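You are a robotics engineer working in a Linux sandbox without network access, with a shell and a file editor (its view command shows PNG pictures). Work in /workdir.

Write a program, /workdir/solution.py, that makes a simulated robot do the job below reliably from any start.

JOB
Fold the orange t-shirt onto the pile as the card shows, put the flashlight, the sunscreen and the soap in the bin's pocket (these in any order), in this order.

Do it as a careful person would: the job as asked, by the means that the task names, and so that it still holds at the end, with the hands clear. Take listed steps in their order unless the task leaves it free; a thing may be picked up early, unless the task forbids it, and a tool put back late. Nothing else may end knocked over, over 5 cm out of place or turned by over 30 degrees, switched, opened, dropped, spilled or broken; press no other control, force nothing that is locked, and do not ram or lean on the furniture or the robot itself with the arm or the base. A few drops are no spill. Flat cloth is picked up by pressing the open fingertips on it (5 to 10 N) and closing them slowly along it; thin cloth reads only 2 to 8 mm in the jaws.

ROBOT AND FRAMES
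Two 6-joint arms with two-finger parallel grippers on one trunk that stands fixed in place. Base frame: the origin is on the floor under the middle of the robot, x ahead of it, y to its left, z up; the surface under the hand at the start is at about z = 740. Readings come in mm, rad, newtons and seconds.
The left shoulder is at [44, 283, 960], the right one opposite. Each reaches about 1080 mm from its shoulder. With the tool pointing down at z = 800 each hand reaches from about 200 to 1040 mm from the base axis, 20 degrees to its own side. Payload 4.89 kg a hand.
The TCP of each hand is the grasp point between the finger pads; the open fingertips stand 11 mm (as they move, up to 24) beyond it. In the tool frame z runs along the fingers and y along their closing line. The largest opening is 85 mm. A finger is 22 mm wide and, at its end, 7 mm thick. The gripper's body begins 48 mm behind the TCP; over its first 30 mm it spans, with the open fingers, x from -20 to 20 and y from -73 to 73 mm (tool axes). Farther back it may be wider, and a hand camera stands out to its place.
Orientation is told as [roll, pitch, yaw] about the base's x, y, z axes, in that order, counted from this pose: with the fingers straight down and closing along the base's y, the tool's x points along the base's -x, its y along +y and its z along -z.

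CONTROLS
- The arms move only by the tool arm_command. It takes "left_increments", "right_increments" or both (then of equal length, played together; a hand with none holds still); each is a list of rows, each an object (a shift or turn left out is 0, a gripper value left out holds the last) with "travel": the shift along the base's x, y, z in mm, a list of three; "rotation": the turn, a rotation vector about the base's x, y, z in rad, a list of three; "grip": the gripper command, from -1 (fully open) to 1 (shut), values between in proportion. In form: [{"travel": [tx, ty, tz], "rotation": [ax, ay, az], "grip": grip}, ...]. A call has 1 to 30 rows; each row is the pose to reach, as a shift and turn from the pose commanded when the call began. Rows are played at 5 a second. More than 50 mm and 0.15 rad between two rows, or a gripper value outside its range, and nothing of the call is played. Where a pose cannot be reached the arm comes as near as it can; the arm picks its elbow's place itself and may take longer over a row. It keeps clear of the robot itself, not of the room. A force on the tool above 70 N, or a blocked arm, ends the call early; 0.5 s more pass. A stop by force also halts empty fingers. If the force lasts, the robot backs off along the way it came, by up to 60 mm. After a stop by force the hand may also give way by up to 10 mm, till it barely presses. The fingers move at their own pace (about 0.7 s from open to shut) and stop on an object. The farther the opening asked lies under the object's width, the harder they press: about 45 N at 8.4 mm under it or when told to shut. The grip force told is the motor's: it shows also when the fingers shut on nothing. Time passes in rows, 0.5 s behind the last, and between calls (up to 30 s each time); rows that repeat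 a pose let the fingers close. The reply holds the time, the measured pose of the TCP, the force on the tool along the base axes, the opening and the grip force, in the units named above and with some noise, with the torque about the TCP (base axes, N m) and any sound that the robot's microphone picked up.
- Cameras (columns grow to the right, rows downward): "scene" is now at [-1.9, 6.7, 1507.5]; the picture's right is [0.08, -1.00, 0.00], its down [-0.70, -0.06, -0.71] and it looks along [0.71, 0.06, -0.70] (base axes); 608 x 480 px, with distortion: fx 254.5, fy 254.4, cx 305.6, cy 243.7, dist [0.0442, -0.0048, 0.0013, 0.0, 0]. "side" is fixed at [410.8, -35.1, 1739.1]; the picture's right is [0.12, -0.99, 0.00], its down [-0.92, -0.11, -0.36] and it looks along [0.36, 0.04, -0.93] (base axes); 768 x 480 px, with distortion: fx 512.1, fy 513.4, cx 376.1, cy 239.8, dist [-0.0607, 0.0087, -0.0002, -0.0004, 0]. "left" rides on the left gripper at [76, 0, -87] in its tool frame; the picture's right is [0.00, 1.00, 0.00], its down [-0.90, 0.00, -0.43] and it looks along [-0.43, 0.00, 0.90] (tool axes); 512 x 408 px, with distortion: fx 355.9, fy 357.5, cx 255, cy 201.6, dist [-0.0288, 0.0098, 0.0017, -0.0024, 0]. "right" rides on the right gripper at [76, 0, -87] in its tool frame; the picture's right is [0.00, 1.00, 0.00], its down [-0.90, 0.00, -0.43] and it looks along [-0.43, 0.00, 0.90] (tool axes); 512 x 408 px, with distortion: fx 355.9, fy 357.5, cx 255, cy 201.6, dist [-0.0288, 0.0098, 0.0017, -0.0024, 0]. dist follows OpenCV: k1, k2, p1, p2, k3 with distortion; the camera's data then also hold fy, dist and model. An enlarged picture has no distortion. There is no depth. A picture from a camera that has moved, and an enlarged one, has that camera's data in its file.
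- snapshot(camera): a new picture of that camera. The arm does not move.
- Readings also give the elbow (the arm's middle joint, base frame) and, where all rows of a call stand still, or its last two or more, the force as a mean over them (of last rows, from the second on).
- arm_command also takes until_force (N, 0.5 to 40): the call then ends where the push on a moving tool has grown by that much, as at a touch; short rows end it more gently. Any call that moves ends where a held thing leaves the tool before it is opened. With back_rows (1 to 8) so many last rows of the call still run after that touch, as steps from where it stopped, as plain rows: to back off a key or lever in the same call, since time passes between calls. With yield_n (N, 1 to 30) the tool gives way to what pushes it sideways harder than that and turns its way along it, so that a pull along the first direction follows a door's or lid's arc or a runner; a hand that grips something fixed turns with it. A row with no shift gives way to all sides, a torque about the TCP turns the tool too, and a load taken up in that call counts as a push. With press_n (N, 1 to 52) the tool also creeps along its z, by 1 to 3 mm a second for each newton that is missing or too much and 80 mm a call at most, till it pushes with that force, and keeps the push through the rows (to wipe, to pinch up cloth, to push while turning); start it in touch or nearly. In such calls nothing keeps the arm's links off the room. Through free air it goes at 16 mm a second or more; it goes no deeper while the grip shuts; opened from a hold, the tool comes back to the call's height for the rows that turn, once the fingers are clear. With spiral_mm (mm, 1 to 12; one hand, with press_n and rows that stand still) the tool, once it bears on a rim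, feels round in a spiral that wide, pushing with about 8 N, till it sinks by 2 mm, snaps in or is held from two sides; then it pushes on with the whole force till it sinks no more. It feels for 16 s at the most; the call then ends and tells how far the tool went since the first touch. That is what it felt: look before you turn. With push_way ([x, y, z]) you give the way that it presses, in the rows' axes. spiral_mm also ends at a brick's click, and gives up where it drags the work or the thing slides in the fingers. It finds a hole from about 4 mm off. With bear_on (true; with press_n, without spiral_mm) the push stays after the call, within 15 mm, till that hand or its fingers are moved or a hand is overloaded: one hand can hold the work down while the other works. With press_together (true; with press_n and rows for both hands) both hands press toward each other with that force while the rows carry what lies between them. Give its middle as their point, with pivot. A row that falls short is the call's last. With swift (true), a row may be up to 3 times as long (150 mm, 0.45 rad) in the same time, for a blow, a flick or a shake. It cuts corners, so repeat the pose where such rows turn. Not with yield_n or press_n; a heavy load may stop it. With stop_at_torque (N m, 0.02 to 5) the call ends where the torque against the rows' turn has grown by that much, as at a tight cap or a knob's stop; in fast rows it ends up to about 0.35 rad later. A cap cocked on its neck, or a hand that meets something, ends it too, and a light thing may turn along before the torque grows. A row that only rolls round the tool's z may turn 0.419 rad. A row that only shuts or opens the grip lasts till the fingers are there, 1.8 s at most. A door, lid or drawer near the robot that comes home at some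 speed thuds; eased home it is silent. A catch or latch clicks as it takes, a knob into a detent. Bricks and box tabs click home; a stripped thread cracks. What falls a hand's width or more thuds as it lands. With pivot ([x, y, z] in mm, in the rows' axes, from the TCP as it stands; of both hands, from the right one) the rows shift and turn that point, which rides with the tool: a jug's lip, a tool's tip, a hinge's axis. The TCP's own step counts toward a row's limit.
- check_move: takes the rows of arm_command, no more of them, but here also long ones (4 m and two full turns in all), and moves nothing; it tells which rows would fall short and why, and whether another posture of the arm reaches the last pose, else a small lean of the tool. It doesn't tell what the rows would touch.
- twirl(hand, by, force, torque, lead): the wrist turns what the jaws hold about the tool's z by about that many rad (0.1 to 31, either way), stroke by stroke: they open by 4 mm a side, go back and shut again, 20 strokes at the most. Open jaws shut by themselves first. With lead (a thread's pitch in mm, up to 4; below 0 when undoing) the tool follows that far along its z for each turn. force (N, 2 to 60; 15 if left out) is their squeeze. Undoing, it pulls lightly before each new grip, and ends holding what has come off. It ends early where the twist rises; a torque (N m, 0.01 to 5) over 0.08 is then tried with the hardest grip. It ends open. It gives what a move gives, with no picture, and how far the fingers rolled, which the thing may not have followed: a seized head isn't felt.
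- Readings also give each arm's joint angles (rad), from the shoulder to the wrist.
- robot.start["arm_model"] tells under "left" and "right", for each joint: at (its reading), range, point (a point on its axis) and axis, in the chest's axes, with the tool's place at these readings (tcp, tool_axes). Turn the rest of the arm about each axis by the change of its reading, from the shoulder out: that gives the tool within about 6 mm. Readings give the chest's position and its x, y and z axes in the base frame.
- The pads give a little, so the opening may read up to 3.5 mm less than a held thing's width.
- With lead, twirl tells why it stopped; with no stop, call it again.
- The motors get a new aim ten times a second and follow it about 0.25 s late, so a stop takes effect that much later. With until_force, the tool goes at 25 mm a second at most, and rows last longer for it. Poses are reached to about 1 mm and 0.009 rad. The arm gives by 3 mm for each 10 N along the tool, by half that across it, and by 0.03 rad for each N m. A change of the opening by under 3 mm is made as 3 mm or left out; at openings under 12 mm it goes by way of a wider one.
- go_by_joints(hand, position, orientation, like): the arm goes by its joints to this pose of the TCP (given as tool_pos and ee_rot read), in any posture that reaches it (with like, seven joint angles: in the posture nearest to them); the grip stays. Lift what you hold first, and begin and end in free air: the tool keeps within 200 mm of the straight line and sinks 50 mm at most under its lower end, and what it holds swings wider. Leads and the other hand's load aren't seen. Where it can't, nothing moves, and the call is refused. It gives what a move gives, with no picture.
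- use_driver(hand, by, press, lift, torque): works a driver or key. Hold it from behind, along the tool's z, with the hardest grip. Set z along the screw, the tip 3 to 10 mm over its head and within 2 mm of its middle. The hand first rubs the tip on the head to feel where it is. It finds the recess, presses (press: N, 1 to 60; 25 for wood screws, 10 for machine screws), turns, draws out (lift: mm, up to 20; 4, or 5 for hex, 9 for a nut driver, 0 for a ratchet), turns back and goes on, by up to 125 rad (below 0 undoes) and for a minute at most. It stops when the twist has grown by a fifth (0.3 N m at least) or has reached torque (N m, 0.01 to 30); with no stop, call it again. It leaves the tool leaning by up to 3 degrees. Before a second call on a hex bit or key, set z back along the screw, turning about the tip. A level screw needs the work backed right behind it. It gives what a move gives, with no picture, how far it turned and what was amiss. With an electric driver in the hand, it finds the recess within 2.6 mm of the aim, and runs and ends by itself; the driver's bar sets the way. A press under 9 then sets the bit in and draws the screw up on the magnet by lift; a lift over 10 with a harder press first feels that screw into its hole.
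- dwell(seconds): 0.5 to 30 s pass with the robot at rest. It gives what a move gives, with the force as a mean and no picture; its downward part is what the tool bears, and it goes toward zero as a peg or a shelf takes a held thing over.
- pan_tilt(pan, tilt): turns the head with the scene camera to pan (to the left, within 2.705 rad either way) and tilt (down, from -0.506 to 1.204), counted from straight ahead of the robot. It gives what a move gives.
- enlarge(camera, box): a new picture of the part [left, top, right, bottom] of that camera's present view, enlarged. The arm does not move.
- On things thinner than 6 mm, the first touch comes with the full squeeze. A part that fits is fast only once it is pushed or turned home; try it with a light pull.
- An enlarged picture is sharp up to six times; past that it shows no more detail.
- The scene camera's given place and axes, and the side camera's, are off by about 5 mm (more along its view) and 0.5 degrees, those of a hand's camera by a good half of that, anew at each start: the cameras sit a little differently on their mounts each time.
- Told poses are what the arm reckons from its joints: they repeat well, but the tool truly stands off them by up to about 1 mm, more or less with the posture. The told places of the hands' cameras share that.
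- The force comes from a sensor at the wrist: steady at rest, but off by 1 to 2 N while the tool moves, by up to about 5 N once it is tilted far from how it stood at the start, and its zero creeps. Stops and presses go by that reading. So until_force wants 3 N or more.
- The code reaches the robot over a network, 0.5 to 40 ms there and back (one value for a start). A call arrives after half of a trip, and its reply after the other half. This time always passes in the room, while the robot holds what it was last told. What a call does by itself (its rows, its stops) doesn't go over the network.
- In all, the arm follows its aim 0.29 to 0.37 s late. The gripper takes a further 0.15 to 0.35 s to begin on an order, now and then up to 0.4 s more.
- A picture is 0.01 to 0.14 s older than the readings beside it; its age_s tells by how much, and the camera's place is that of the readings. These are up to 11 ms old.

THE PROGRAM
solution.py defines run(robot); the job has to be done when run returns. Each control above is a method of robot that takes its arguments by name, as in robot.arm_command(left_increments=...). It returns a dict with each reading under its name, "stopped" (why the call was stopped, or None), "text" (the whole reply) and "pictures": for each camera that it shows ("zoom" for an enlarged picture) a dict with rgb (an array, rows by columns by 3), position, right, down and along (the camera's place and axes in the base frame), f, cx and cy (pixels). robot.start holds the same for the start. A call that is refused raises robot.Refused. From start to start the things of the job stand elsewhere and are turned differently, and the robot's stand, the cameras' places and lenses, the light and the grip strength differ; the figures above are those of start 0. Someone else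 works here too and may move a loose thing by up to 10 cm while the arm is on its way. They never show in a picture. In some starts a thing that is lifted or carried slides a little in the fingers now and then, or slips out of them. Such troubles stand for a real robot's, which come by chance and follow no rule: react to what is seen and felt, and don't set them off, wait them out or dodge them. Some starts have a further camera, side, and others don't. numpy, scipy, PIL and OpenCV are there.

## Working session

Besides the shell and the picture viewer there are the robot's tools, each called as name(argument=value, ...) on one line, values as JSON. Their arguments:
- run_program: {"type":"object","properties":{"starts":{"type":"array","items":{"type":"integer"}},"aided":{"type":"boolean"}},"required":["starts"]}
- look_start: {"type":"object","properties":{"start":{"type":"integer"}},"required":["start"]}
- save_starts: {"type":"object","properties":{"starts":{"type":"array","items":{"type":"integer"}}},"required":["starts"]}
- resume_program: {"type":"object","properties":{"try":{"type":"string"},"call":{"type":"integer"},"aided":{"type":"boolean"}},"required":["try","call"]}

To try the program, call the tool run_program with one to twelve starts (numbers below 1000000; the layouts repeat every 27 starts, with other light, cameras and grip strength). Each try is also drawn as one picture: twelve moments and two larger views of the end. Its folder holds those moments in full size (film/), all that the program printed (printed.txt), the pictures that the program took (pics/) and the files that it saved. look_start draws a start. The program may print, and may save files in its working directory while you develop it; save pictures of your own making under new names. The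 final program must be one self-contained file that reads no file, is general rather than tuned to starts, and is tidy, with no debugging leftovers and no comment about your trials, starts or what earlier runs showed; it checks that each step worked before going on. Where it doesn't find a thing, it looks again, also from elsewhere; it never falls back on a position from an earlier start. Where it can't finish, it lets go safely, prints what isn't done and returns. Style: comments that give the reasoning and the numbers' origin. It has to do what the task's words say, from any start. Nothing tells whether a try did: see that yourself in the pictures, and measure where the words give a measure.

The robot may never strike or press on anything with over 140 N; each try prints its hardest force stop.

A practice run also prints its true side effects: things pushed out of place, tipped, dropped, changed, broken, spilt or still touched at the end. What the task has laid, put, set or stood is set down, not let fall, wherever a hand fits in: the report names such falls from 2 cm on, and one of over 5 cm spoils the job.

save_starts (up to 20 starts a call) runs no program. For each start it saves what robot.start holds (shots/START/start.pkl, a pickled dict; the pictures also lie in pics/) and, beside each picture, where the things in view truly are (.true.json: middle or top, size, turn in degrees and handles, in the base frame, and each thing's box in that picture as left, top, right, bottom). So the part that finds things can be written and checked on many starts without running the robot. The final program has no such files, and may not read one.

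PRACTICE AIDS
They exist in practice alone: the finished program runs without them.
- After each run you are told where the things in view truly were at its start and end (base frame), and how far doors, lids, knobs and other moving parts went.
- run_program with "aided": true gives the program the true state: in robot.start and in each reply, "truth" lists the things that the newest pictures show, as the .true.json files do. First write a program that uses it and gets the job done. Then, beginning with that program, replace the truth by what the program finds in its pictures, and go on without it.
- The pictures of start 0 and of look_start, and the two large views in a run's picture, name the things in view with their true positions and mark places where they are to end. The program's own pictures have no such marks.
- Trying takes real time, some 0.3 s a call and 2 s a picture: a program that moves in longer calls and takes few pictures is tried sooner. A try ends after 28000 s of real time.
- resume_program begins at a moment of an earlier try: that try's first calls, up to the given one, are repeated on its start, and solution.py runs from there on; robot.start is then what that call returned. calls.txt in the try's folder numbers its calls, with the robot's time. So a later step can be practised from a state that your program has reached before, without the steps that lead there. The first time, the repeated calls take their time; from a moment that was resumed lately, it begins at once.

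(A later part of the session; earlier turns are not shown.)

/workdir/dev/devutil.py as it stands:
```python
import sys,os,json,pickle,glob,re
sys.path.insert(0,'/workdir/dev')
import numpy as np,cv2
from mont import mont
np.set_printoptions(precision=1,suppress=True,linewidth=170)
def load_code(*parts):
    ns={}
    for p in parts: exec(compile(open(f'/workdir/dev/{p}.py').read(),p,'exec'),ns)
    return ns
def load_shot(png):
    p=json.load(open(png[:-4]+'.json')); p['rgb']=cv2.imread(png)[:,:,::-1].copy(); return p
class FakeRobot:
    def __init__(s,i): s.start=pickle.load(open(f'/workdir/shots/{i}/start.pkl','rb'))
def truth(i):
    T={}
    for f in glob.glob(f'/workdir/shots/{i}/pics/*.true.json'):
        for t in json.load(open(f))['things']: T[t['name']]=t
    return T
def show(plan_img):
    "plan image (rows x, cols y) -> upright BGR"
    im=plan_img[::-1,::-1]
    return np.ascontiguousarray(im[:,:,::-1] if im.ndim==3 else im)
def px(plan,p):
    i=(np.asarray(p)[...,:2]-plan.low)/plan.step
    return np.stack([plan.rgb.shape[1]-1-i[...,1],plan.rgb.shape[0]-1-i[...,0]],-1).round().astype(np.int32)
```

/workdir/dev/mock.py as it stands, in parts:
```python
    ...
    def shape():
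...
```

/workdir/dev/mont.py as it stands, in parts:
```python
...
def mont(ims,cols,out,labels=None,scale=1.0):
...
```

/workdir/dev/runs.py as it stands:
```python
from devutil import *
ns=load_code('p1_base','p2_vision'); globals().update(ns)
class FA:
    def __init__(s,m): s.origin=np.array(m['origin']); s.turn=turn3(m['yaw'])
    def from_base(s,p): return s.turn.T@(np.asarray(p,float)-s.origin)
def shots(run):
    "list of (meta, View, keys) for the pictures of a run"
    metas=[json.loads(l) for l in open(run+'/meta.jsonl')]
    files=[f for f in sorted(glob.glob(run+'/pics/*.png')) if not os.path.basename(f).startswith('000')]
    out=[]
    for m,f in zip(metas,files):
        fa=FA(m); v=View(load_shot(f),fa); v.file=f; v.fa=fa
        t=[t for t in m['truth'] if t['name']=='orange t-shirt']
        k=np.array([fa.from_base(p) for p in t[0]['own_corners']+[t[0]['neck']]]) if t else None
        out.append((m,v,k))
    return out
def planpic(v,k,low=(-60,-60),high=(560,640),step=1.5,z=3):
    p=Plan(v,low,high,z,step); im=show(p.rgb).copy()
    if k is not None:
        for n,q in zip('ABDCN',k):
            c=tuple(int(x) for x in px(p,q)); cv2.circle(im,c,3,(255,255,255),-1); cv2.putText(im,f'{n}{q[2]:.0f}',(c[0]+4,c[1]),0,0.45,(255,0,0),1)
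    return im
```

View /workdir/view/a.png

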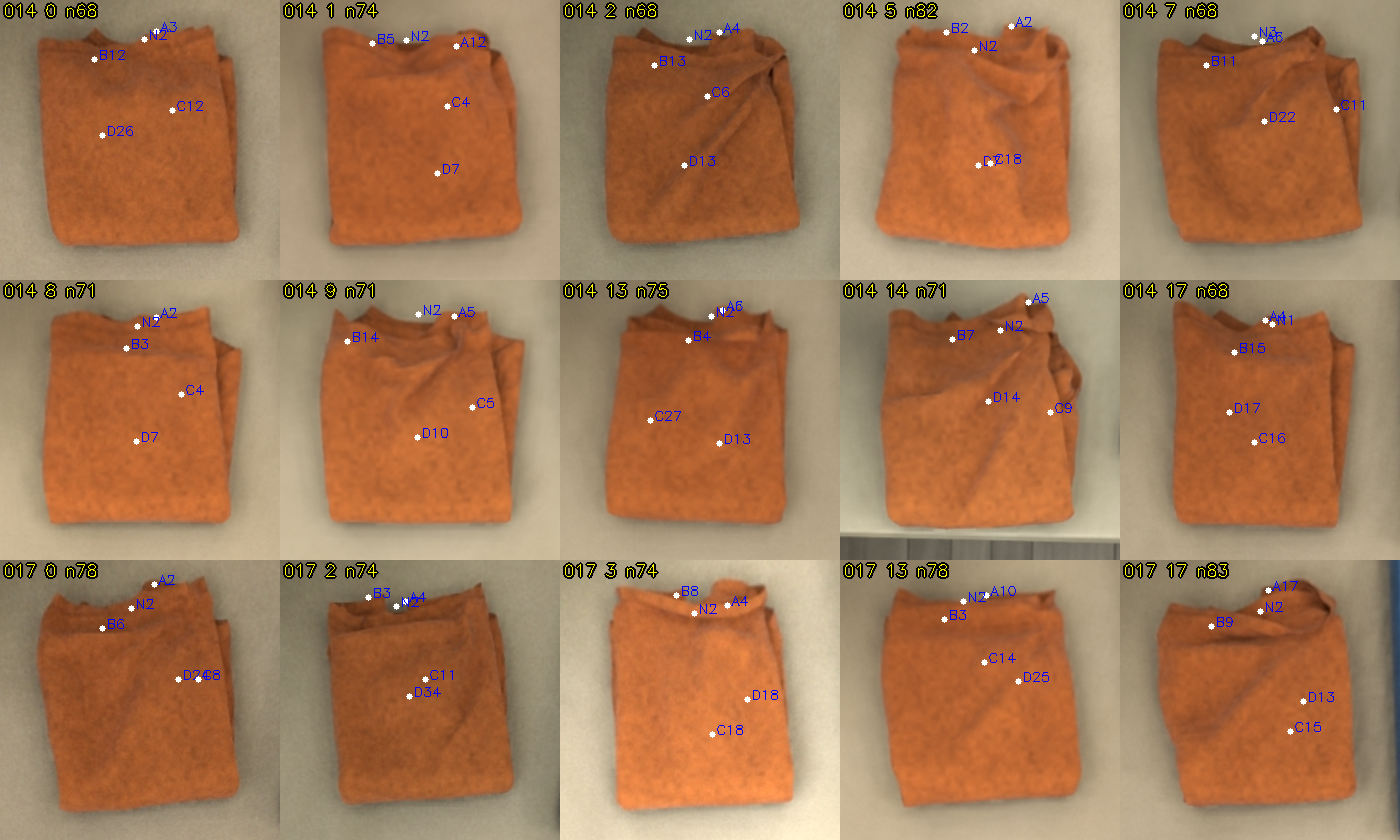

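```bash
cd /workdir; for s in 0 2 3 13 17; do echo == $s; awk '/bite<fold_in_half|bite<g<fold_in/{f=1} f{print} /look<fold_in_half/{if(f&&/snap/){getline;print;getline;print;exit}}' runs/017_start$s/log.txt | grep -v "^\[.*\(snap\|pan_\|enla\)" | cut -c1-200 | uniq; done
```

```text
== 0
[66] arm_ bite<g<fold_in_half real=1143 t=138.8 L[  4. 160.  35.] y0.8 l0.98 F[ 0.7  0.6 -3. ] w3.6 R[ 3. 84. 40.] y-0.7 l1.12 F[ 5.7  2.4 -4. ] w3.1
   TRUTH [[-24.0, 114.0, 30.0], [19.0, 137.0, 17.0], [297.0, 93.0, 35.0], [313.0, 74.0, 9.0], [389.0, 140.0, 2.0]] 0.47 49.0
[69] arm_ carry<fold_in_half<main real=1188 t=143.2 L[ 73. 187. 165.] y1.4 l0.86 F[ 0.2  0.4 -2.2] w3.6 R[ 79.  63. 166.] y-1.3 l0.86 F[ 3.6  2.2 -3. ] w3.1
   TRUTH [[83.0, 118.0, 187.0], [87.0, 160.0, 142.0], [205.0, 103.0, 35.0], [221.0, 84.0, 9.0], [296.0, 151.0, 2.0]] 0.31 187.0
  collar [238.5   7.8] [314.5 141.9]
   TRUTH [[83.0, 118.0, 187.0], [87.0, 160.0, 142.0], [205.0, 103.0, 35.0], [221.0, 84.0, 9.0], [296.0, 151.0, 2.0]] 0.31 187.0
  collar [232.7  17.3] [308.4 151.2]
[72] arm_ carry<fold_in_half<main real=1216 t=145.8 L[276. 207.  23.] y1.8 l0.81 F[ 1.3  0.3 -0.7] w3.6 R[285.  83.  24.] y-1.6 l0.79 F[ 2.8  2.1 -1.8] w3.1
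   TRUTH [[314.0, 115.0, 30.0], [276.0, 180.0, 6.0], [226.0, 103.0, 22.0], [224.0, 84.0, 7.0], [296.0, 151.0, 2.0]] 0.25 44.0
[75] arm_ lay_end<_lay_end<fold_in_half real=1234 t=147.9 L[307. 209.  27.] y1.7 l0.79 F[ 1.2  2.  -1.8] w26.5 R[318.  85.  35.] y-1.6 l0.98 F[ 5.2  1.9 -3.7] w26.0 STOP stopped in row 5 (right hand):
[76] arm_ travel<travel<look real=1253 t=150.6 L[103. 140. 345.] y-0.0 l0.07 F[-0.2 -0.7 -0.6] w85.3
[77] arm_ travel<travel<look real=1260 t=153.0 R[  16. -609.  400.] y0.0 l0.01 F[0.1 1.  0.4] w26.0
   TRUTH [[319.0, 128.0, 2.0], [275.0, 180.0, 6.0], [224.0, 104.0, 24.0], [224.0, 84.0, 8.0], [295.0, 151.0, 2.0]] 0.26 40.0
  box [208.7 143.9] 0.117 [223.3 194.8]
== 2
[62] arm_ bite<g<fold_in_half real=1073 t=129.4 L[ -2. 174.  40.] y0.8 l1.12 F[3.1 0.7 0.6] w3.2 R[ 3. 96. 40.] y-0.7 l1.12 F[ 1.3  1.2 -2.7] w2.3
   TRUTH [[-29.0, 142.0, 25.0], [-28.0, 157.0, 40.0], [260.0, 143.0, 44.0], [304.0, 128.0, 14.0], [379.0, 151.0, 2.0]] 0.43 52.0
[65] arm_ carry<fold_in_half<main real=1116 t=133.8 L[ 76. 195. 161.] y1.4 l0.86 F[ 1.9 -0.5  0.7] w2.9 R[ 83.  71. 162.] y-1.3 l0.86 F[ 1.   0.6 -2.9] w2.3
   TRUTH [[68.0, 136.0, 166.0], [65.0, 178.0, 181.0], [188.0, 154.0, 43.0], [236.0, 139.0, 14.0], [310.0, 166.0, 2.0]] 0.3 182.0
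  collar [238.   7.] [318.  140.9]
   TRUTH [[68.0, 136.0, 166.0], [65.0, 178.0, 181.0], [188.0, 154.0, 43.0], [236.0, 139.0, 14.0], [310.0, 166.0, 2.0]] 0.3 182.0
  collar [240.  18.] [320.  151.9]
[68] arm_ carry<fold_in_half<main real=1152 t=136.6 L[284. 207.  23.] y1.8 l0.80 F[ 1.1 -0.6  1. ] w2.3 R[295.  83.  24.] y-1.6 l0.82 F[ 0.8  0.  -1.6] w2.3
   TRUTH [[303.0, 149.0, 38.0], [299.0, 194.0, 42.0], [223.0, 153.0, 35.0], [237.0, 138.0, 11.0], [310.0, 167.0, 2.0]] 0.24 45.0
[71] arm_ lay_end<_lay_end<fold_in_half real=1173 t=138.7 L[307. 211.  25.] y1.8 l0.78 F[ 1.2  0.3 -0.4] w25.5 R[320.  87.  35.] y-1.6 l0.99 F[ 1.   0.2 -2.9] w26.4 STOP stopped in row 5 (right hand):
[72] arm_ travel<travel<look real=1193 t=141.4 L[111. 144. 345.] y0.0 l0.06 F[0.5 0.6 0.7] w85.3
[73] arm_ travel<travel<look real=1199 t=143.8 R[ -38. -527.  401.] y0.0 l0.01 F[-0.1 -0.4 -0.3] w26.4
   TRUTH [[315.0, 159.0, 4.0], [318.0, 196.0, 3.0], [220.0, 154.0, 34.0], [237.0, 138.0, 11.0], [310.0, 168.0, 2.0]] 0.25 41.0
  box [219.7 144.4] 0.081 [207.  175.8]
== 3
[62] arm_ bite<g<fold_in_half real=1057 t=126.2 L[  7. 173.  42.] y0.9 l1.18 F[-0.1  4.2  2.4] w4.4 R[ 6. 81. 44.] y-0.9 l1.25 F[0.3 0.1 0.4] w2.3
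   TRUTH [[-21.0, 132.0, 38.0], [-23.0, 149.0, 29.0], [284.0, 90.0, 31.0], [256.0, 123.0, 21.0], [381.0, 136.0, 2.0]] 0.45 51.0
[65] arm_ carry<fold_in_half<main real=1105 t=130.6 L[ 80. 191. 167.] y1.4 l0.86 F[-0.   2.3  2. ] w4.4 R[ 80.  67. 167.] y-1.4 l0.86 F[-0.8  0.1  0.4] w2.3
   TRUTH [[82.0, 121.0, 187.0], [55.0, 159.0, 171.0], [199.0, 102.0, 31.0], [170.0, 134.0, 21.0], [295.0, 153.0, 2.0]] 0.29 187.0
  collar [225.1  18.7] [305.3 151.3]
   TRUTH [[83.0, 121.0, 187.0], [55.0, 159.0, 170.0], [199.0, 102.0, 31.0], [170.0, 134.0, 21.0], [295.0, 153.0, 2.0]] 0.29 187.0
  collar [223.7  22.8] [303.8 155.4]
[68] arm_ carry<fold_in_half<main real=1140 t=133.1 L[272. 214.  24.] y1.8 l0.81 F[0.4 0.1 2.5] w4.0 R[278.  89.  25.] y-1.7 l0.80 F[-0.6  0.2  1.4] w2.3
   TRUTH [[300.0, 112.0, 12.0], [276.0, 178.0, 48.0], [208.0, 99.0, 18.0], [173.0, 135.0, 18.0], [295.0, 153.0, 2.0]] 0.23 51.0
   TRUTH [[300.0, 112.0, 12.0], [276.0, 179.0, 48.0], [208.0, 100.0, 18.0], [173.0, 135.0, 18.0], [295.0, 153.0, 2.0]] 0.23 51.0
[71] arm_ lay_end<_lay_end<fold_in_half real=1169 t=135.9 L[318. 216.  68.] y1.7 l0.77 F[0.7 1.  0.7] w26.0 R[324.  92.  69.] y-1.6 l1.08 F[0.1 0.4 0.4] w26.5
[72] arm_ travel<travel<look real=1173 t=138.5 L[ 98. 147. 343.] y0.0 l0.06 F[0.2 1.5 0.1] w85.3
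[73] arm_ travel<travel<look real=1176 t=140.9 R[ -39. -537.  400.] y0.0 l0.01 F[-0.3 -0.5 -0.4] w26.5
   TRUTH [[302.0, 120.0, 4.0], [312.0, 171.0, 8.0], [208.0, 100.0, 18.0], [173.0, 135.0, 18.0], [294.0, 153.0, 2.0]] 0.24 41.0
  box [213.3 146.6] 0.049 [226.7 177.2]
== 13
[66] arm_ bite<g<fold_in_half real=1306 t=148.0 L[  7. 170.  35.] y0.8 l0.98 F[-2.  -0.9  1.5] w3.5 R[ 5. 95. 40.] y-0.7 l1.12 F[ 1.1 -1.  -1.8] w3.5
   TRUTH [[-8.0, 133.0, 46.0], [15.0, 139.0, 29.0], [284.0, 89.0, 39.0], [321.0, 118.0, 17.0], [387.0, 138.0, 2.0]] 0.45 53.0
[69] arm_ carry<fold_in_half<main real=1346 t=153.4 L[ 61. 195. 159.] y1.4 l0.86 F[-2.2 -1.2  1.3] w3.5 R[ 63.  70. 161.] y-1.4 l0.86 F[ 0.9 -0.5 -1. ] w3.3
   TRUTH [[54.0, 118.0, 150.0], [81.0, 159.0, 153.0], [186.0, 113.0, 39.0], [220.0, 146.0, 17.0], [285.0, 170.0, 2.0]] 0.3 180.0
  collar [228.2  20.1] [290.6 149.3]
   TRUTH [[54.0, 118.0, 150.0], [81.0, 159.0, 153.0], [186.0, 113.0, 39.0], [220.0, 146.0, 17.0], [285.0, 170.0, 2.0]] 0.3 180.0
  collar [224.2  31.3] [286.7 160.5]
[72] arm_ carry<fold_in_half<main real=1372 t=156.1 L[250. 215.  23.] y1.8 l0.81 F[-0.9 -2.1  0.2] w3.5 R[260.  91.  25.] y-1.6 l0.89 F[ 0.1 -0.9  0.6] w3.3
   TRUTH [[259.0, 137.0, 37.0], [267.0, 190.0, 5.0], [208.0, 114.0, 23.0], [223.0, 148.0, 12.0], [285.0, 170.0, 2.0]] 0.25 49.0
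[75] arm_ lay_end<_lay_end<fold_in_half real=1399 t=159.4 L[284. 218.  68.] y1.7 l0.78 F[-1.4 -1.9 -0.3] w26.4 R[293.  94.  69.] y-1.6 l0.99 F[ 1.  -0.3 -1.4] w26.0
[76] arm_ travel<travel<look real=1402 t=162.0 R[  10. -634.  400.] y-0.0 l0.01 F[ 1.  -0.2 -0.6] w26.0
[77] arm_ travel<travel<look real=1405 t=164.7 L[ 77. 149. 343.] y0.0 l0.06 F[ 0.   0.5 -0.4] w85.1
   TRUTH [[289.0, 146.0, 10.0], [266.0, 188.0, 3.0], [203.0, 114.0, 25.0], [222.0, 148.0, 14.0], [284.0, 169.0, 2.0]] 0.25 44.0
  box [191.1 152.8] 0.061 [215.2 193. ]
== 17
[71] arm_ bite<g<fold_in_half real=1249 t=160.5 L[ -0. 163.  31.] y0.7 l0.87 F[ 1.  -0.   0.4] w3.5 R[ 1. 97. 36.] y-0.6 l1.01 F[-0.7  0.7  0.8] w3.5
   TRUTH [[-35.0, 123.0, 7.0], [15.0, 146.0, 20.0], [279.0, 90.0, 24.0], [255.0, 107.0, 15.0], [378.0, 134.0, 2.0]] 0.44 50.0
[74] arm_ carry<fold_in_half<main real=1293 t=165.9 L[ 55. 192. 160.] y1.5 l0.86 F[ 0.5 -0.1  1. ] w3.5 R[ 63.  70. 161.] y-1.3 l0.86 F[-1.5  1.  -0.8] w3.2
   TRUTH [[38.0, 109.0, 154.0], [72.0, 181.0, 159.0], [175.0, 101.0, 25.0], [153.0, 117.0, 15.0], [275.0, 145.0, 2.0]] 0.28 181.0
  collar [220.8   9.8] [279.6 143.9]
   TRUTH [[38.0, 109.0, 154.0], [72.0, 181.0, 159.0], [175.0, 101.0, 25.0], [153.0, 117.0, 15.0], [275.0, 145.0, 2.0]] 0.28 181.0
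  collar [220.8  11.9] [279.5 145.9]
[77] arm_ carry<fold_in_half<main real=1321 t=168.6 L[244. 205.  24.] y1.8 l0.80 F[ 0.5 -1.5  2.8] w3.5 R[256.  82.  24.] y-1.6 l0.87 F[-1.3  1.2  1.1] w3.2
   TRUTH [[240.0, 129.0, 41.0], [255.0, 195.0, 15.0], [186.0, 102.0, 12.0], [156.0, 116.0, 15.0], [275.0, 144.0, 2.0]] 0.24 54.0
[80] arm_ lay_end<_lay_end<fold_in_half real=1345 t=171.1 L[283. 210.  68.] y1.8 l0.77 F[ 0.8 -0.6  1.4] w25.7 R[295.  87.  69.] y-1.6 l0.97 F[-0.7  1.4  0.6] w25.9
[81] arm_ travel<travel<look real=1349 t=174.7 R[   6. -639.  400.] y-0.0 l0.00 F[-1.   0.8  0.2] w25.9
[82] arm_ travel<travel<look real=1353 t=177.3 L[ 73. 141. 344.] y0.0 l0.06 F[ 0.   0.2 -0.2] w84.8
   TRUTH [[296.0, 138.0, 17.0], [260.0, 194.0, 9.0], [185.0, 103.0, 13.0], [155.0, 116.0, 15.0], [275.0, 145.0, 2.0]] 0.26 52.0
  box [192.7 151.2] 0.062 [221.7 192. ]
```

```bash
cd /workdir/dev; python3 - <<'EOF'
from runs import *
ims=[];lab=[]
for s in (0,2,3,17):
    S=[x for x in shots(f'/workdir/runs/017_start{s}') if 'fold_in_half' in x[0]['who'] and 'look' not in x[0]['who'] and x[0]['cam']!='zoom']
    for m,v,k in S[:2]:
        ims.append(planpic(v,k,(80,-10),(440,290),1.0,5)); lab.append(f"{s} n{m['n']} {m['cam']}")
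    for m,v,k in S[2:4]:
        ims.append(cv2.resize(v.rgb[:,:,::-1].copy(),(452,360))); lab.append(f"{s} n{m['n']} {m['cam']}")
W=max(i.shape[1] for i in ims)
ims=[np.pad(i,((0,0),(0,W-i.shape[1]),(0,0))) for i in ims]
mont(ims,4,'/workdir/view/a.png',lab,0.8)
EOF
```

```text
(no output)
```

View /workdir/view/a.png

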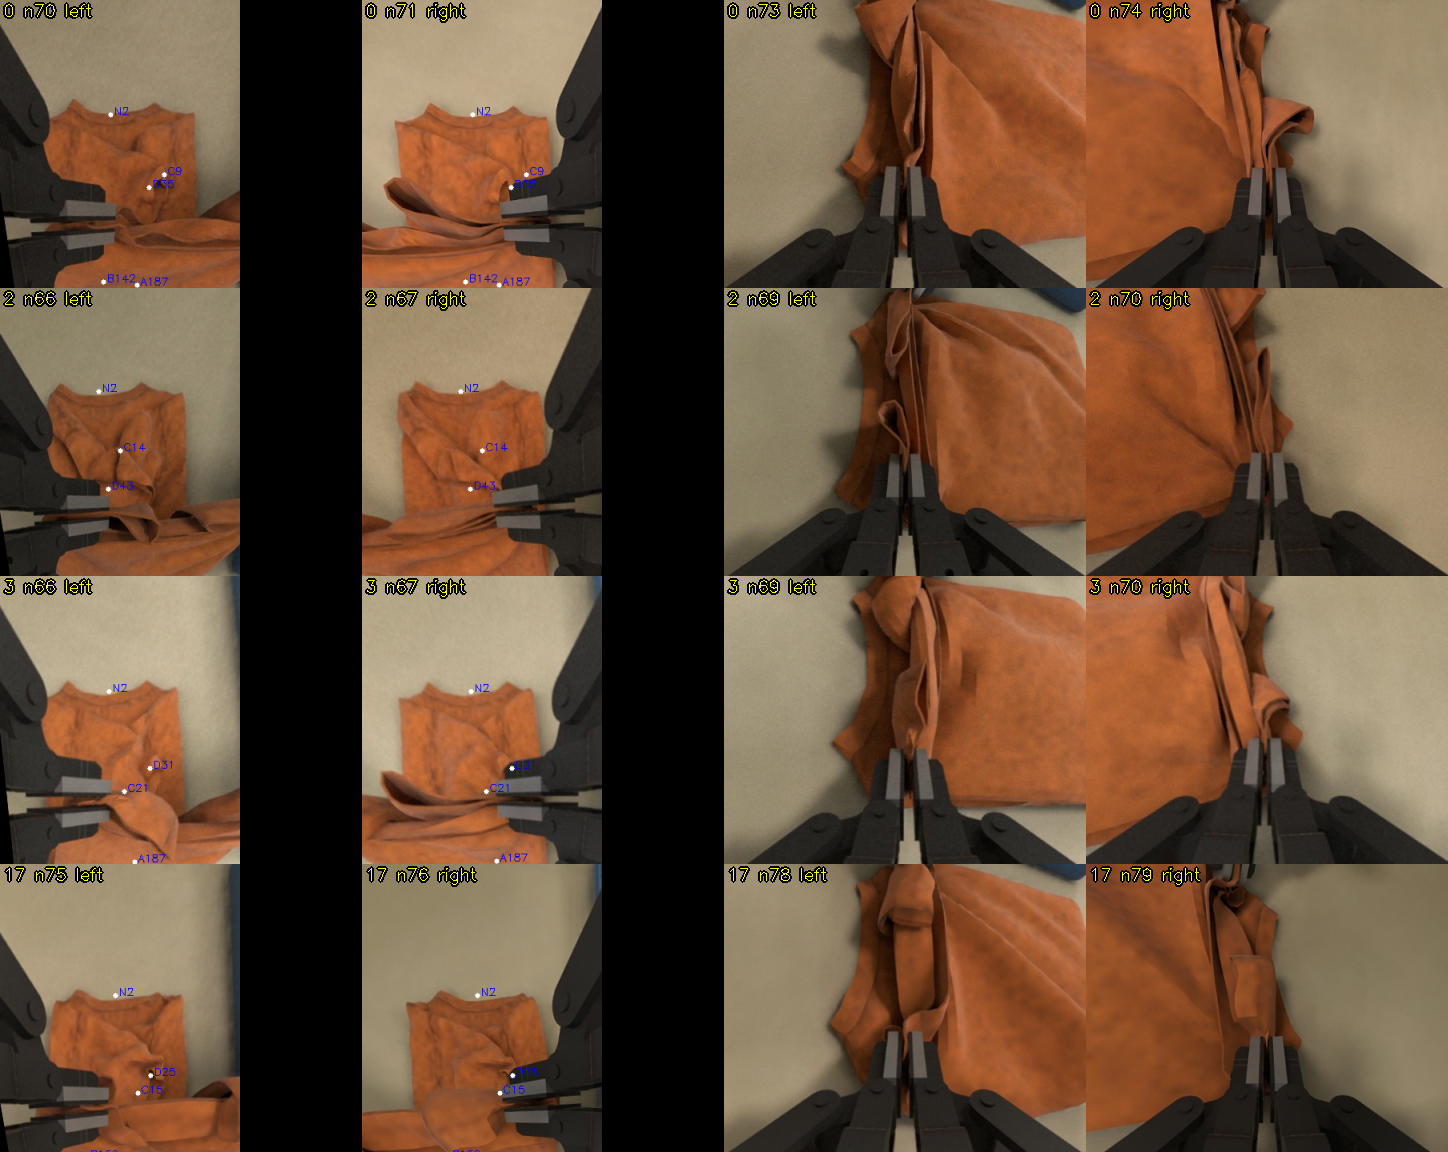

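```bash
cd /workdir/dev; python3 - <<'EOF'
from runs import *
np.set_printoptions(precision=0,suppress=True)
for s in (0,2,3,13,17):
    S=shots(f'/workdir/runs/017_start{s}'); last=None
    print('==',s)
    for m,v,k in S[2:]:
        g=sorted([t for t in m['truth'] if 'green' in t['name']],key=lambda t:t['centre'][2])
        o=[t for t in m['truth'] if 'orange' in t['name']]
        if g:
            c=v.fa.from_base(g[-1]['centre'])
            if last is None or np.linalg.norm(c-last)>2 or 'lay_on_pile' in m['who'][:3] or 'square_up' in m['who']:
                print(m['n'],m['who'][1:3],c,{k:g[-1][k] for k in g[-1] if k in('size','turn')}, v.fa.from_base(o[0]['centre']) if o else '', o[0].get('size') if o else '')
            last=c
print(g[-1],o[0])
EOF
```

```text
== 0
20 ['look', 'take_hem'] [ 307. -180.   35.] {'size': [189.0, 229.0, 21.0]} [248. 275.  14.] None
80 ['look', 'lay_on_pile'] [ 308. -178.   35.] {'size': [189.0, 229.0, 21.0]} [197. 139.  14.] None
94 ['_lay_end', 'lay_on_pile'] [ 308. -178.   35.] {'size': [189.0, 229.0, 21.0]} [ 290. -190.   67.] None
95 ['_lay_end', 'lay_on_pile'] [ 308. -178.   35.] {'size': [189.0, 229.0, 21.0]} [ 290. -190.   67.] None
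99 ['look', 'square_up'] [ 308. -178.   35.] {'size': [189.0, 229.0, 21.0]} [ 291. -190.   66.] None
104 ['look', 'square_up'] [ 288. -164.   35.] {'size': [189.0, 229.0, 21.0]} [ 269. -174.   64.] None
109 ['look', 'square_up'] [ 288. -164.   35.] {'size': [189.0, 229.0, 21.0]} [ 270. -174.   64.] None
== 2
20 ['look', 'take_hem'] [ 299. -183.   35.] {'size': [189.0, 229.0, 21.0]} [246. 275.  15.] None
76 ['look', 'lay_on_pile'] [ 302. -180.   35.] {'size': [189.0, 229.0, 21.0]} [208. 145.  14.] None
90 ['_lay_end', 'lay_on_pile'] [ 302. -180.   35.] {'size': [189.0, 229.0, 21.0]} [ 302. -179.   62.] None
91 ['_lay_end', 'lay_on_pile'] [ 302. -180.   35.] {'size': [189.0, 229.0, 21.0]} [ 302. -179.   62.] None
95 ['look', 'square_up'] [ 302. -180.   35.] {'size': [189.0, 229.0, 21.0]} [ 329. -187.   58.] None
100 ['look', 'square_up'] [ 275. -172.   35.] {'size': [189.0, 229.0, 21.0]} [ 291. -176.   57.] None
105 ['look', 'square_up'] [ 275. -172.   35.] {'size': [189.0, 229.0, 21.0]} [ 289. -176.   57.] None
110 ['look', 'stereo'] [ 272. -171.   35.] {'size': [189.0, 229.0, 21.0]} [ 284. -176.   57.] None
== 3
20 ['look', 'take_hem'] [ 338. -149.   35.] {'size': [189.0, 229.0, 21.0]} [253. 279.  14.] None
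76 ['look', 'lay_on_pile'] [ 338. -149.   35.] {'size': [189.0, 229.0, 21.0]} [194. 145.  14.] None
95 ['_lay_end', 'lay_on_pile'] [ 338. -149.   35.] {'size': [189.0, 229.0, 21.0]} [ 338. -146.   62.] None
96 ['_lay_end', 'lay_on_pile'] [ 338. -149.   35.] {'size': [189.0, 229.0, 21.0]} [ 338. -146.   62.] None
100 ['look', 'square_up'] [ 338. -149.   35.] {'size': [189.0, 229.0, 21.0]} [ 352. -144.   57.] None
105 ['look', 'square_up'] [ 306. -152.   35.] {'size': [189.0, 229.0, 21.0]} [ 315. -148.   57.] None
110 ['look', 'square_up'] [ 305. -152.   35.] {'size': [189.0, 229.0, 21.0]} [ 311. -149.   57.] None
== 13
20 ['look', 'take_hem'] [ 293. -149.   35.] {'size': [189.0, 229.0, 21.0]} [237. 264.  14.] None
80 ['look', 'lay_on_pile'] [ 292. -144.   35.] {'size': [189.0, 229.0, 21.0]} [179. 151.  15.] None
99 ['_lay_end', 'lay_on_pile'] [ 292. -144.   35.] {'size': [189.0, 229.0, 21.0]} [ 288. -132.   63.] None
100 ['_lay_end', 'lay_on_pile'] [ 292. -144.   35.] {'size': [189.0, 229.0, 21.0]} [ 288. -132.   63.] None
104 ['look', 'square_up'] [ 292. -144.   35.] {'size': [189.0, 229.0, 21.0]} [ 294. -131.   59.] None
109 ['look', 'square_up'] [ 268. -154.   35.] {'size': [189.0, 229.0, 21.0]} [ 266. -143.   59.] None
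114 ['look', 'square_up'] [ 266. -155.   35.] {'size': [189.0, 229.0, 21.0]} [ 263. -143.   59.] None
== 17
20 ['look', 'take_hem'] [ 304. -138.   35.] {'size': [189.0, 229.0, 21.0]} [256. 282.  14.] None
85 ['look', 'lay_on_pile'] [ 302. -123.   35.] {'size': [189.0, 229.0, 21.0]} [173. 143.  15.] None
99 ['_lay_end', 'lay_on_pile'] [ 302. -123.   35.] {'size': [189.0, 229.0, 21.0]} [ 293. -133.   66.] None
100 ['_lay_end', 'lay_on_pile'] [ 302. -123.   35.] {'size': [189.0, 229.0, 21.0]} [ 293. -133.   66.] None
104 ['look', 'square_up'] [ 302. -123.   35.] {'size': [189.0, 229.0, 21.0]} [ 303. -128.   63.] None
109 ['look', 'square_up'] [ 277. -122.   35.] {'size': [189.0, 229.0, 21.0]} [ 272. -126.   62.] None
114 ['look', 'square_up'] [ 277. -122.   35.] {'size': [189.0, 229.0, 21.0]} [ 273. -127.   61.] None
{'name': 'folded green t-shirt', 'centre': [849.0, 97.0, 775.0], 'size': [189.0, 229.0, 21.0], 'yaw': -93.0, 'tilt': 0, 'foot_top_z': [765.0, 786.0]} {'name': 'orange t-shirt', 'centre': [846.0, 92.0, 801.0], 'corners': [[793.0, 6.0, 795.0], [975.0, 26.0, 786.0], [975.0, 183.0, 784.0], [753.0, 173.0, 802.0]], 'top_z': 840.0, 'own_corners': [[959.0, 116.0, 803.0], [940.0, 58.0, 791.0], [826.0, 130.0, 800.0], [807.0, 121.0, 799.0]], 'lies_open': 0.28, 'neck': [904.0, 55.0, 807.0]}
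```

```bash
cd /workdir/dev; python3 - <<'EOF'
from runs import *
ims=[];lab=[]
for s in (2,3,13):
    S=shots(f'/workdir/runs/017_start{s}')
    X=[x for x in S if x[0]['who'][1:3]==['_lay_end','lay_on_pile']]+[x for x in S if 'square_up' in x[0]['who']][:1]
    for m,v,k in X:
        ims.append(v.rgb[:,:,::-1].copy()); lab.append(f"{s} n{m['n']} {m['cam']}")
mont(ims,3,'/workdir/view/a.png',lab,0.8)
ims=[];lab=[]
S=shots(f'/workdir/runs/017_start14')
for m,v,k in [x for x in S if 'fold_sides' in x[0]['who'] or x[0]['who'][2]=='spread']:
    ims.append(planpic(v,k,(-20,-40),(500,520),2.0,5)); lab.append(f"14 n{m['n']}")
mont(ims,4,'/workdir/view/b.png',lab,1)
EOF
grep -A80 'slide<fold_sides' /workdir/runs/017_start14/log.txt | grep -v TRUTH | grep -E "pinch<turn_in|carry<turn" | cut -c1-170
```

```text
[46] arm_ touch<pinch<turn_in real=879 t=99.8 L[306. 376.   2.] y0.3 l0.01 F[ 0.  -0.7  1.3] w30.4 STOP touch
[47] arm_ pinch<turn_in<fold_side real=894 t=101.2 L[306. 375.   2.] y0.3 l0.00 F[ 0.  -1.   2.9] w2.4
[48] arm_ carry<turn_in<fold_side real=938 t=105.1 L[374. 142.  11.] y0.3 l0.01 F[ 0.8 -0.1  0.3] w2.0
[53] arm_ touch<pinch<turn_in real=981 t=115.2 L[ 43. 220.   3.] y0.3 l0.00 F[-0.1  0.2  2.1] w30.4 STOP touch
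[54] arm_ pinch<turn_in<fold_side real=995 t=116.6 L[ 44. 220.   4.] y0.3 l0.01 F[0.7 0.1 3.3] w3.3
[55] arm_ carry<turn_in<fold_side real=1014 t=118.8 L[ 69. 131.  11.] y0.3 l0.00 F[0.2 0.5 0.4] w3.3
[60] arm_ touch<pinch<turn_in real=1045 t=127.6 L[359.  53.   4.] y0.3 l0.00 F[ 0.1 -0.3  1.5] w29.7 STOP touch
[61] arm_ pinch<turn_in<fold_side real=1060 t=129.1 L[359.  54.   4.] y0.3 l0.01 F[-0.5  0.6  3.9] w3.3
[62] arm_ carry<turn_in<fold_side real=1081 t=131.3 L[347.  94.  11.] y0.3 l0.00 F[ 0.  -0.4  0.8] w3.3
[67] arm_ touch<pinch<turn_in real=1116 t=140.8 L[359.  52.   4.] y0.3 l0.01 F[-0.5 -0.4  2.1] w30.4 STOP touch
[68] arm_ pinch<turn_in<fold_side real=1128 t=142.3 L[359.  52.   4.] y0.3 l0.01 F[-0.4 -0.8  3.1] w3.3
[69] arm_ carry<turn_in<fold_side real=1148 t=144.5 L[347.  95.  11.] y0.3 l0.01 F[-0.2 -1.   0.7] w3.3
[74] arm_ touch<pinch<turn_in real=1189 t=153.6 L[233.  30.   3.] y0.3 l0.01 F[0.2 0.1 1.7] w29.9 STOP touch
[75] arm_ pinch<turn_in<fold_side real=1202 t=155.3 L[232.  31.   4.] y0.3 l0.01 F[ 0.5 -0.2  3.8] w3.3
[76] arm_ carry<turn_in<fold_side real=1219 t=157.5 L[224.  55.  11.] y0.3 l0.01 F[-0.1 -0.5  0.1] w3.3
[81] arm_ touch<pinch<turn_in real=1248 t=166.4 L[420.  85.   3.] y0.3 l0.09 F[ 0.3 -0.3  1.7] w30.4 STOP touch
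[82] arm_ pinch<turn_in<fold_side real=1259 t=167.8 L[420.  85.   4.] y0.3 l0.09 F[-0.3 -0.1  2.6] w2.9
[83] arm_ carry<turn_in<fold_side real=1283 t=170.1 L[414. 108.  11.] y0.3 l0.10 F[0.3 0.  0.6] w2.9
```

View /workdir/view/a.png

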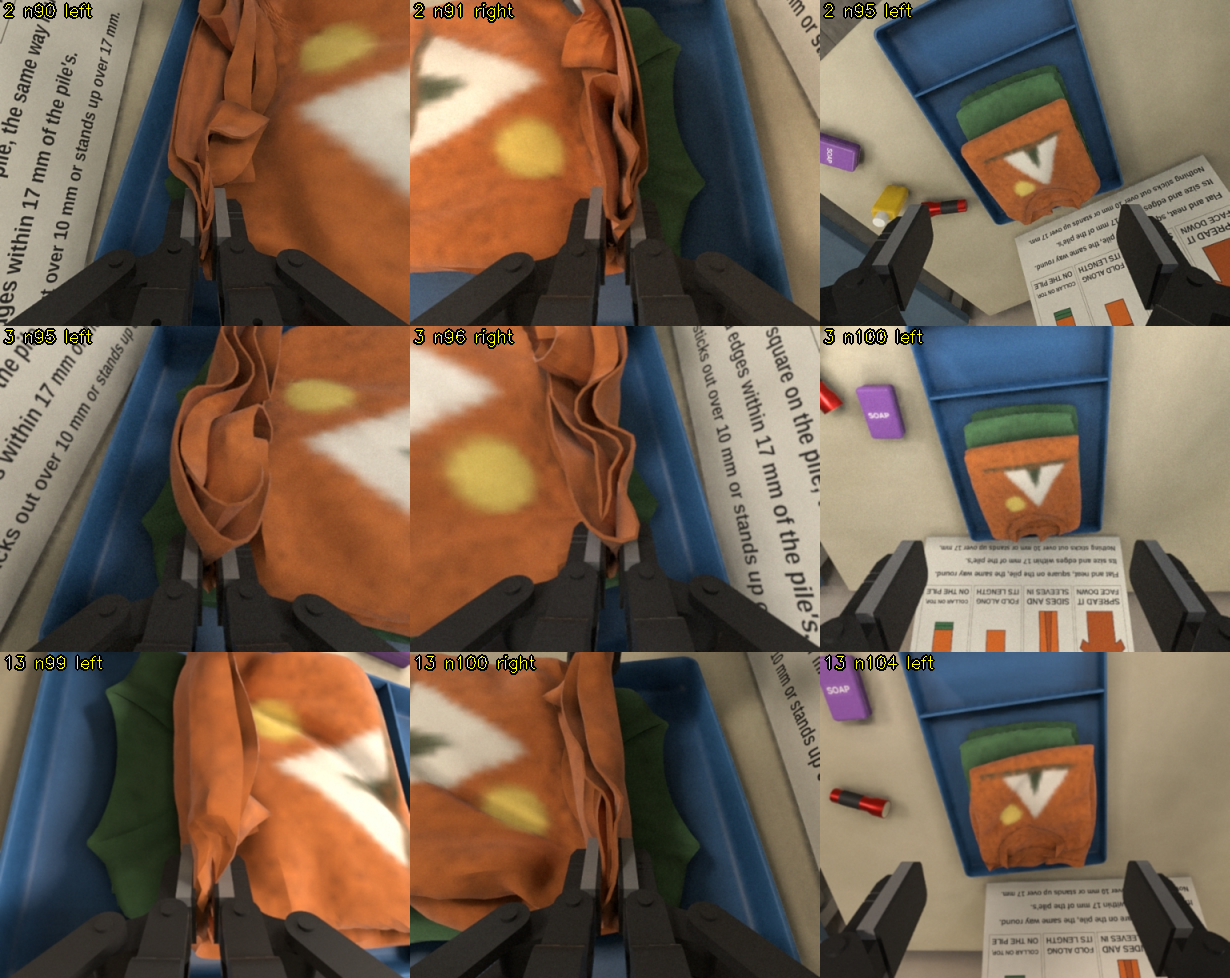

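View /workdir/view/b.png

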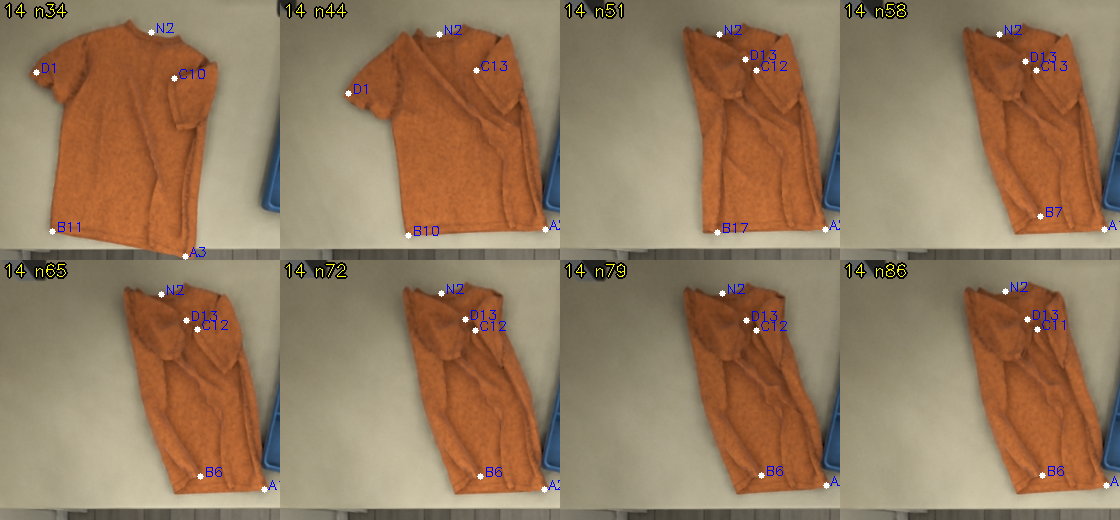

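```bash
cd /workdir/dev; cat > st.py <<'EOF'
import sys
from runs import *
def st(run,starts,cols=12,step=2.0):
    rows=[[],[],[]]
    for s in starts:
        S=shots(f'/workdir/runs/{run}_start{s}')
        sp=[x for x in S if x[0]['who'][2]=='spread']; fs=[x for x in S if x[0]['who'][2]=='fold_sides']
        for r,x in zip(rows,(sp[-1:],fs[:1],fs[-1:])):
            lo,hi=((-30,0),(490,520)) if r is rows[0] else ((-30,-10),(490,400)) if r is rows[1] else ((-30,-10),(490,270))
            r.append((planpic(x[0][1],x[0][2],lo,hi,step,5),f"{s} n{x[0][0]['n']}") if x else (np.zeros((int(520/step),int(np.ceil((hi[1]-lo[1])/step)),3),np.uint8),str(s)))
    ims=[np.hstack([a[0],b[0],c[0]]) for a,b,c in zip(*rows)]
    mont(ims,3 if len(ims)>8 else 2,'/workdir/view/a.png',[a[1]+' '+b[1]+' '+c[1] for a,b,c in zip(*rows)],1.0)
if __name__=='__main__': st(sys.argv[1],*[eval(a) for a in sys.argv[2:]])
EOF
python3 st.py 017 "[0,1,2,3,4,5,7,8,9,13,14,17]"
```

```text
(no output)
```

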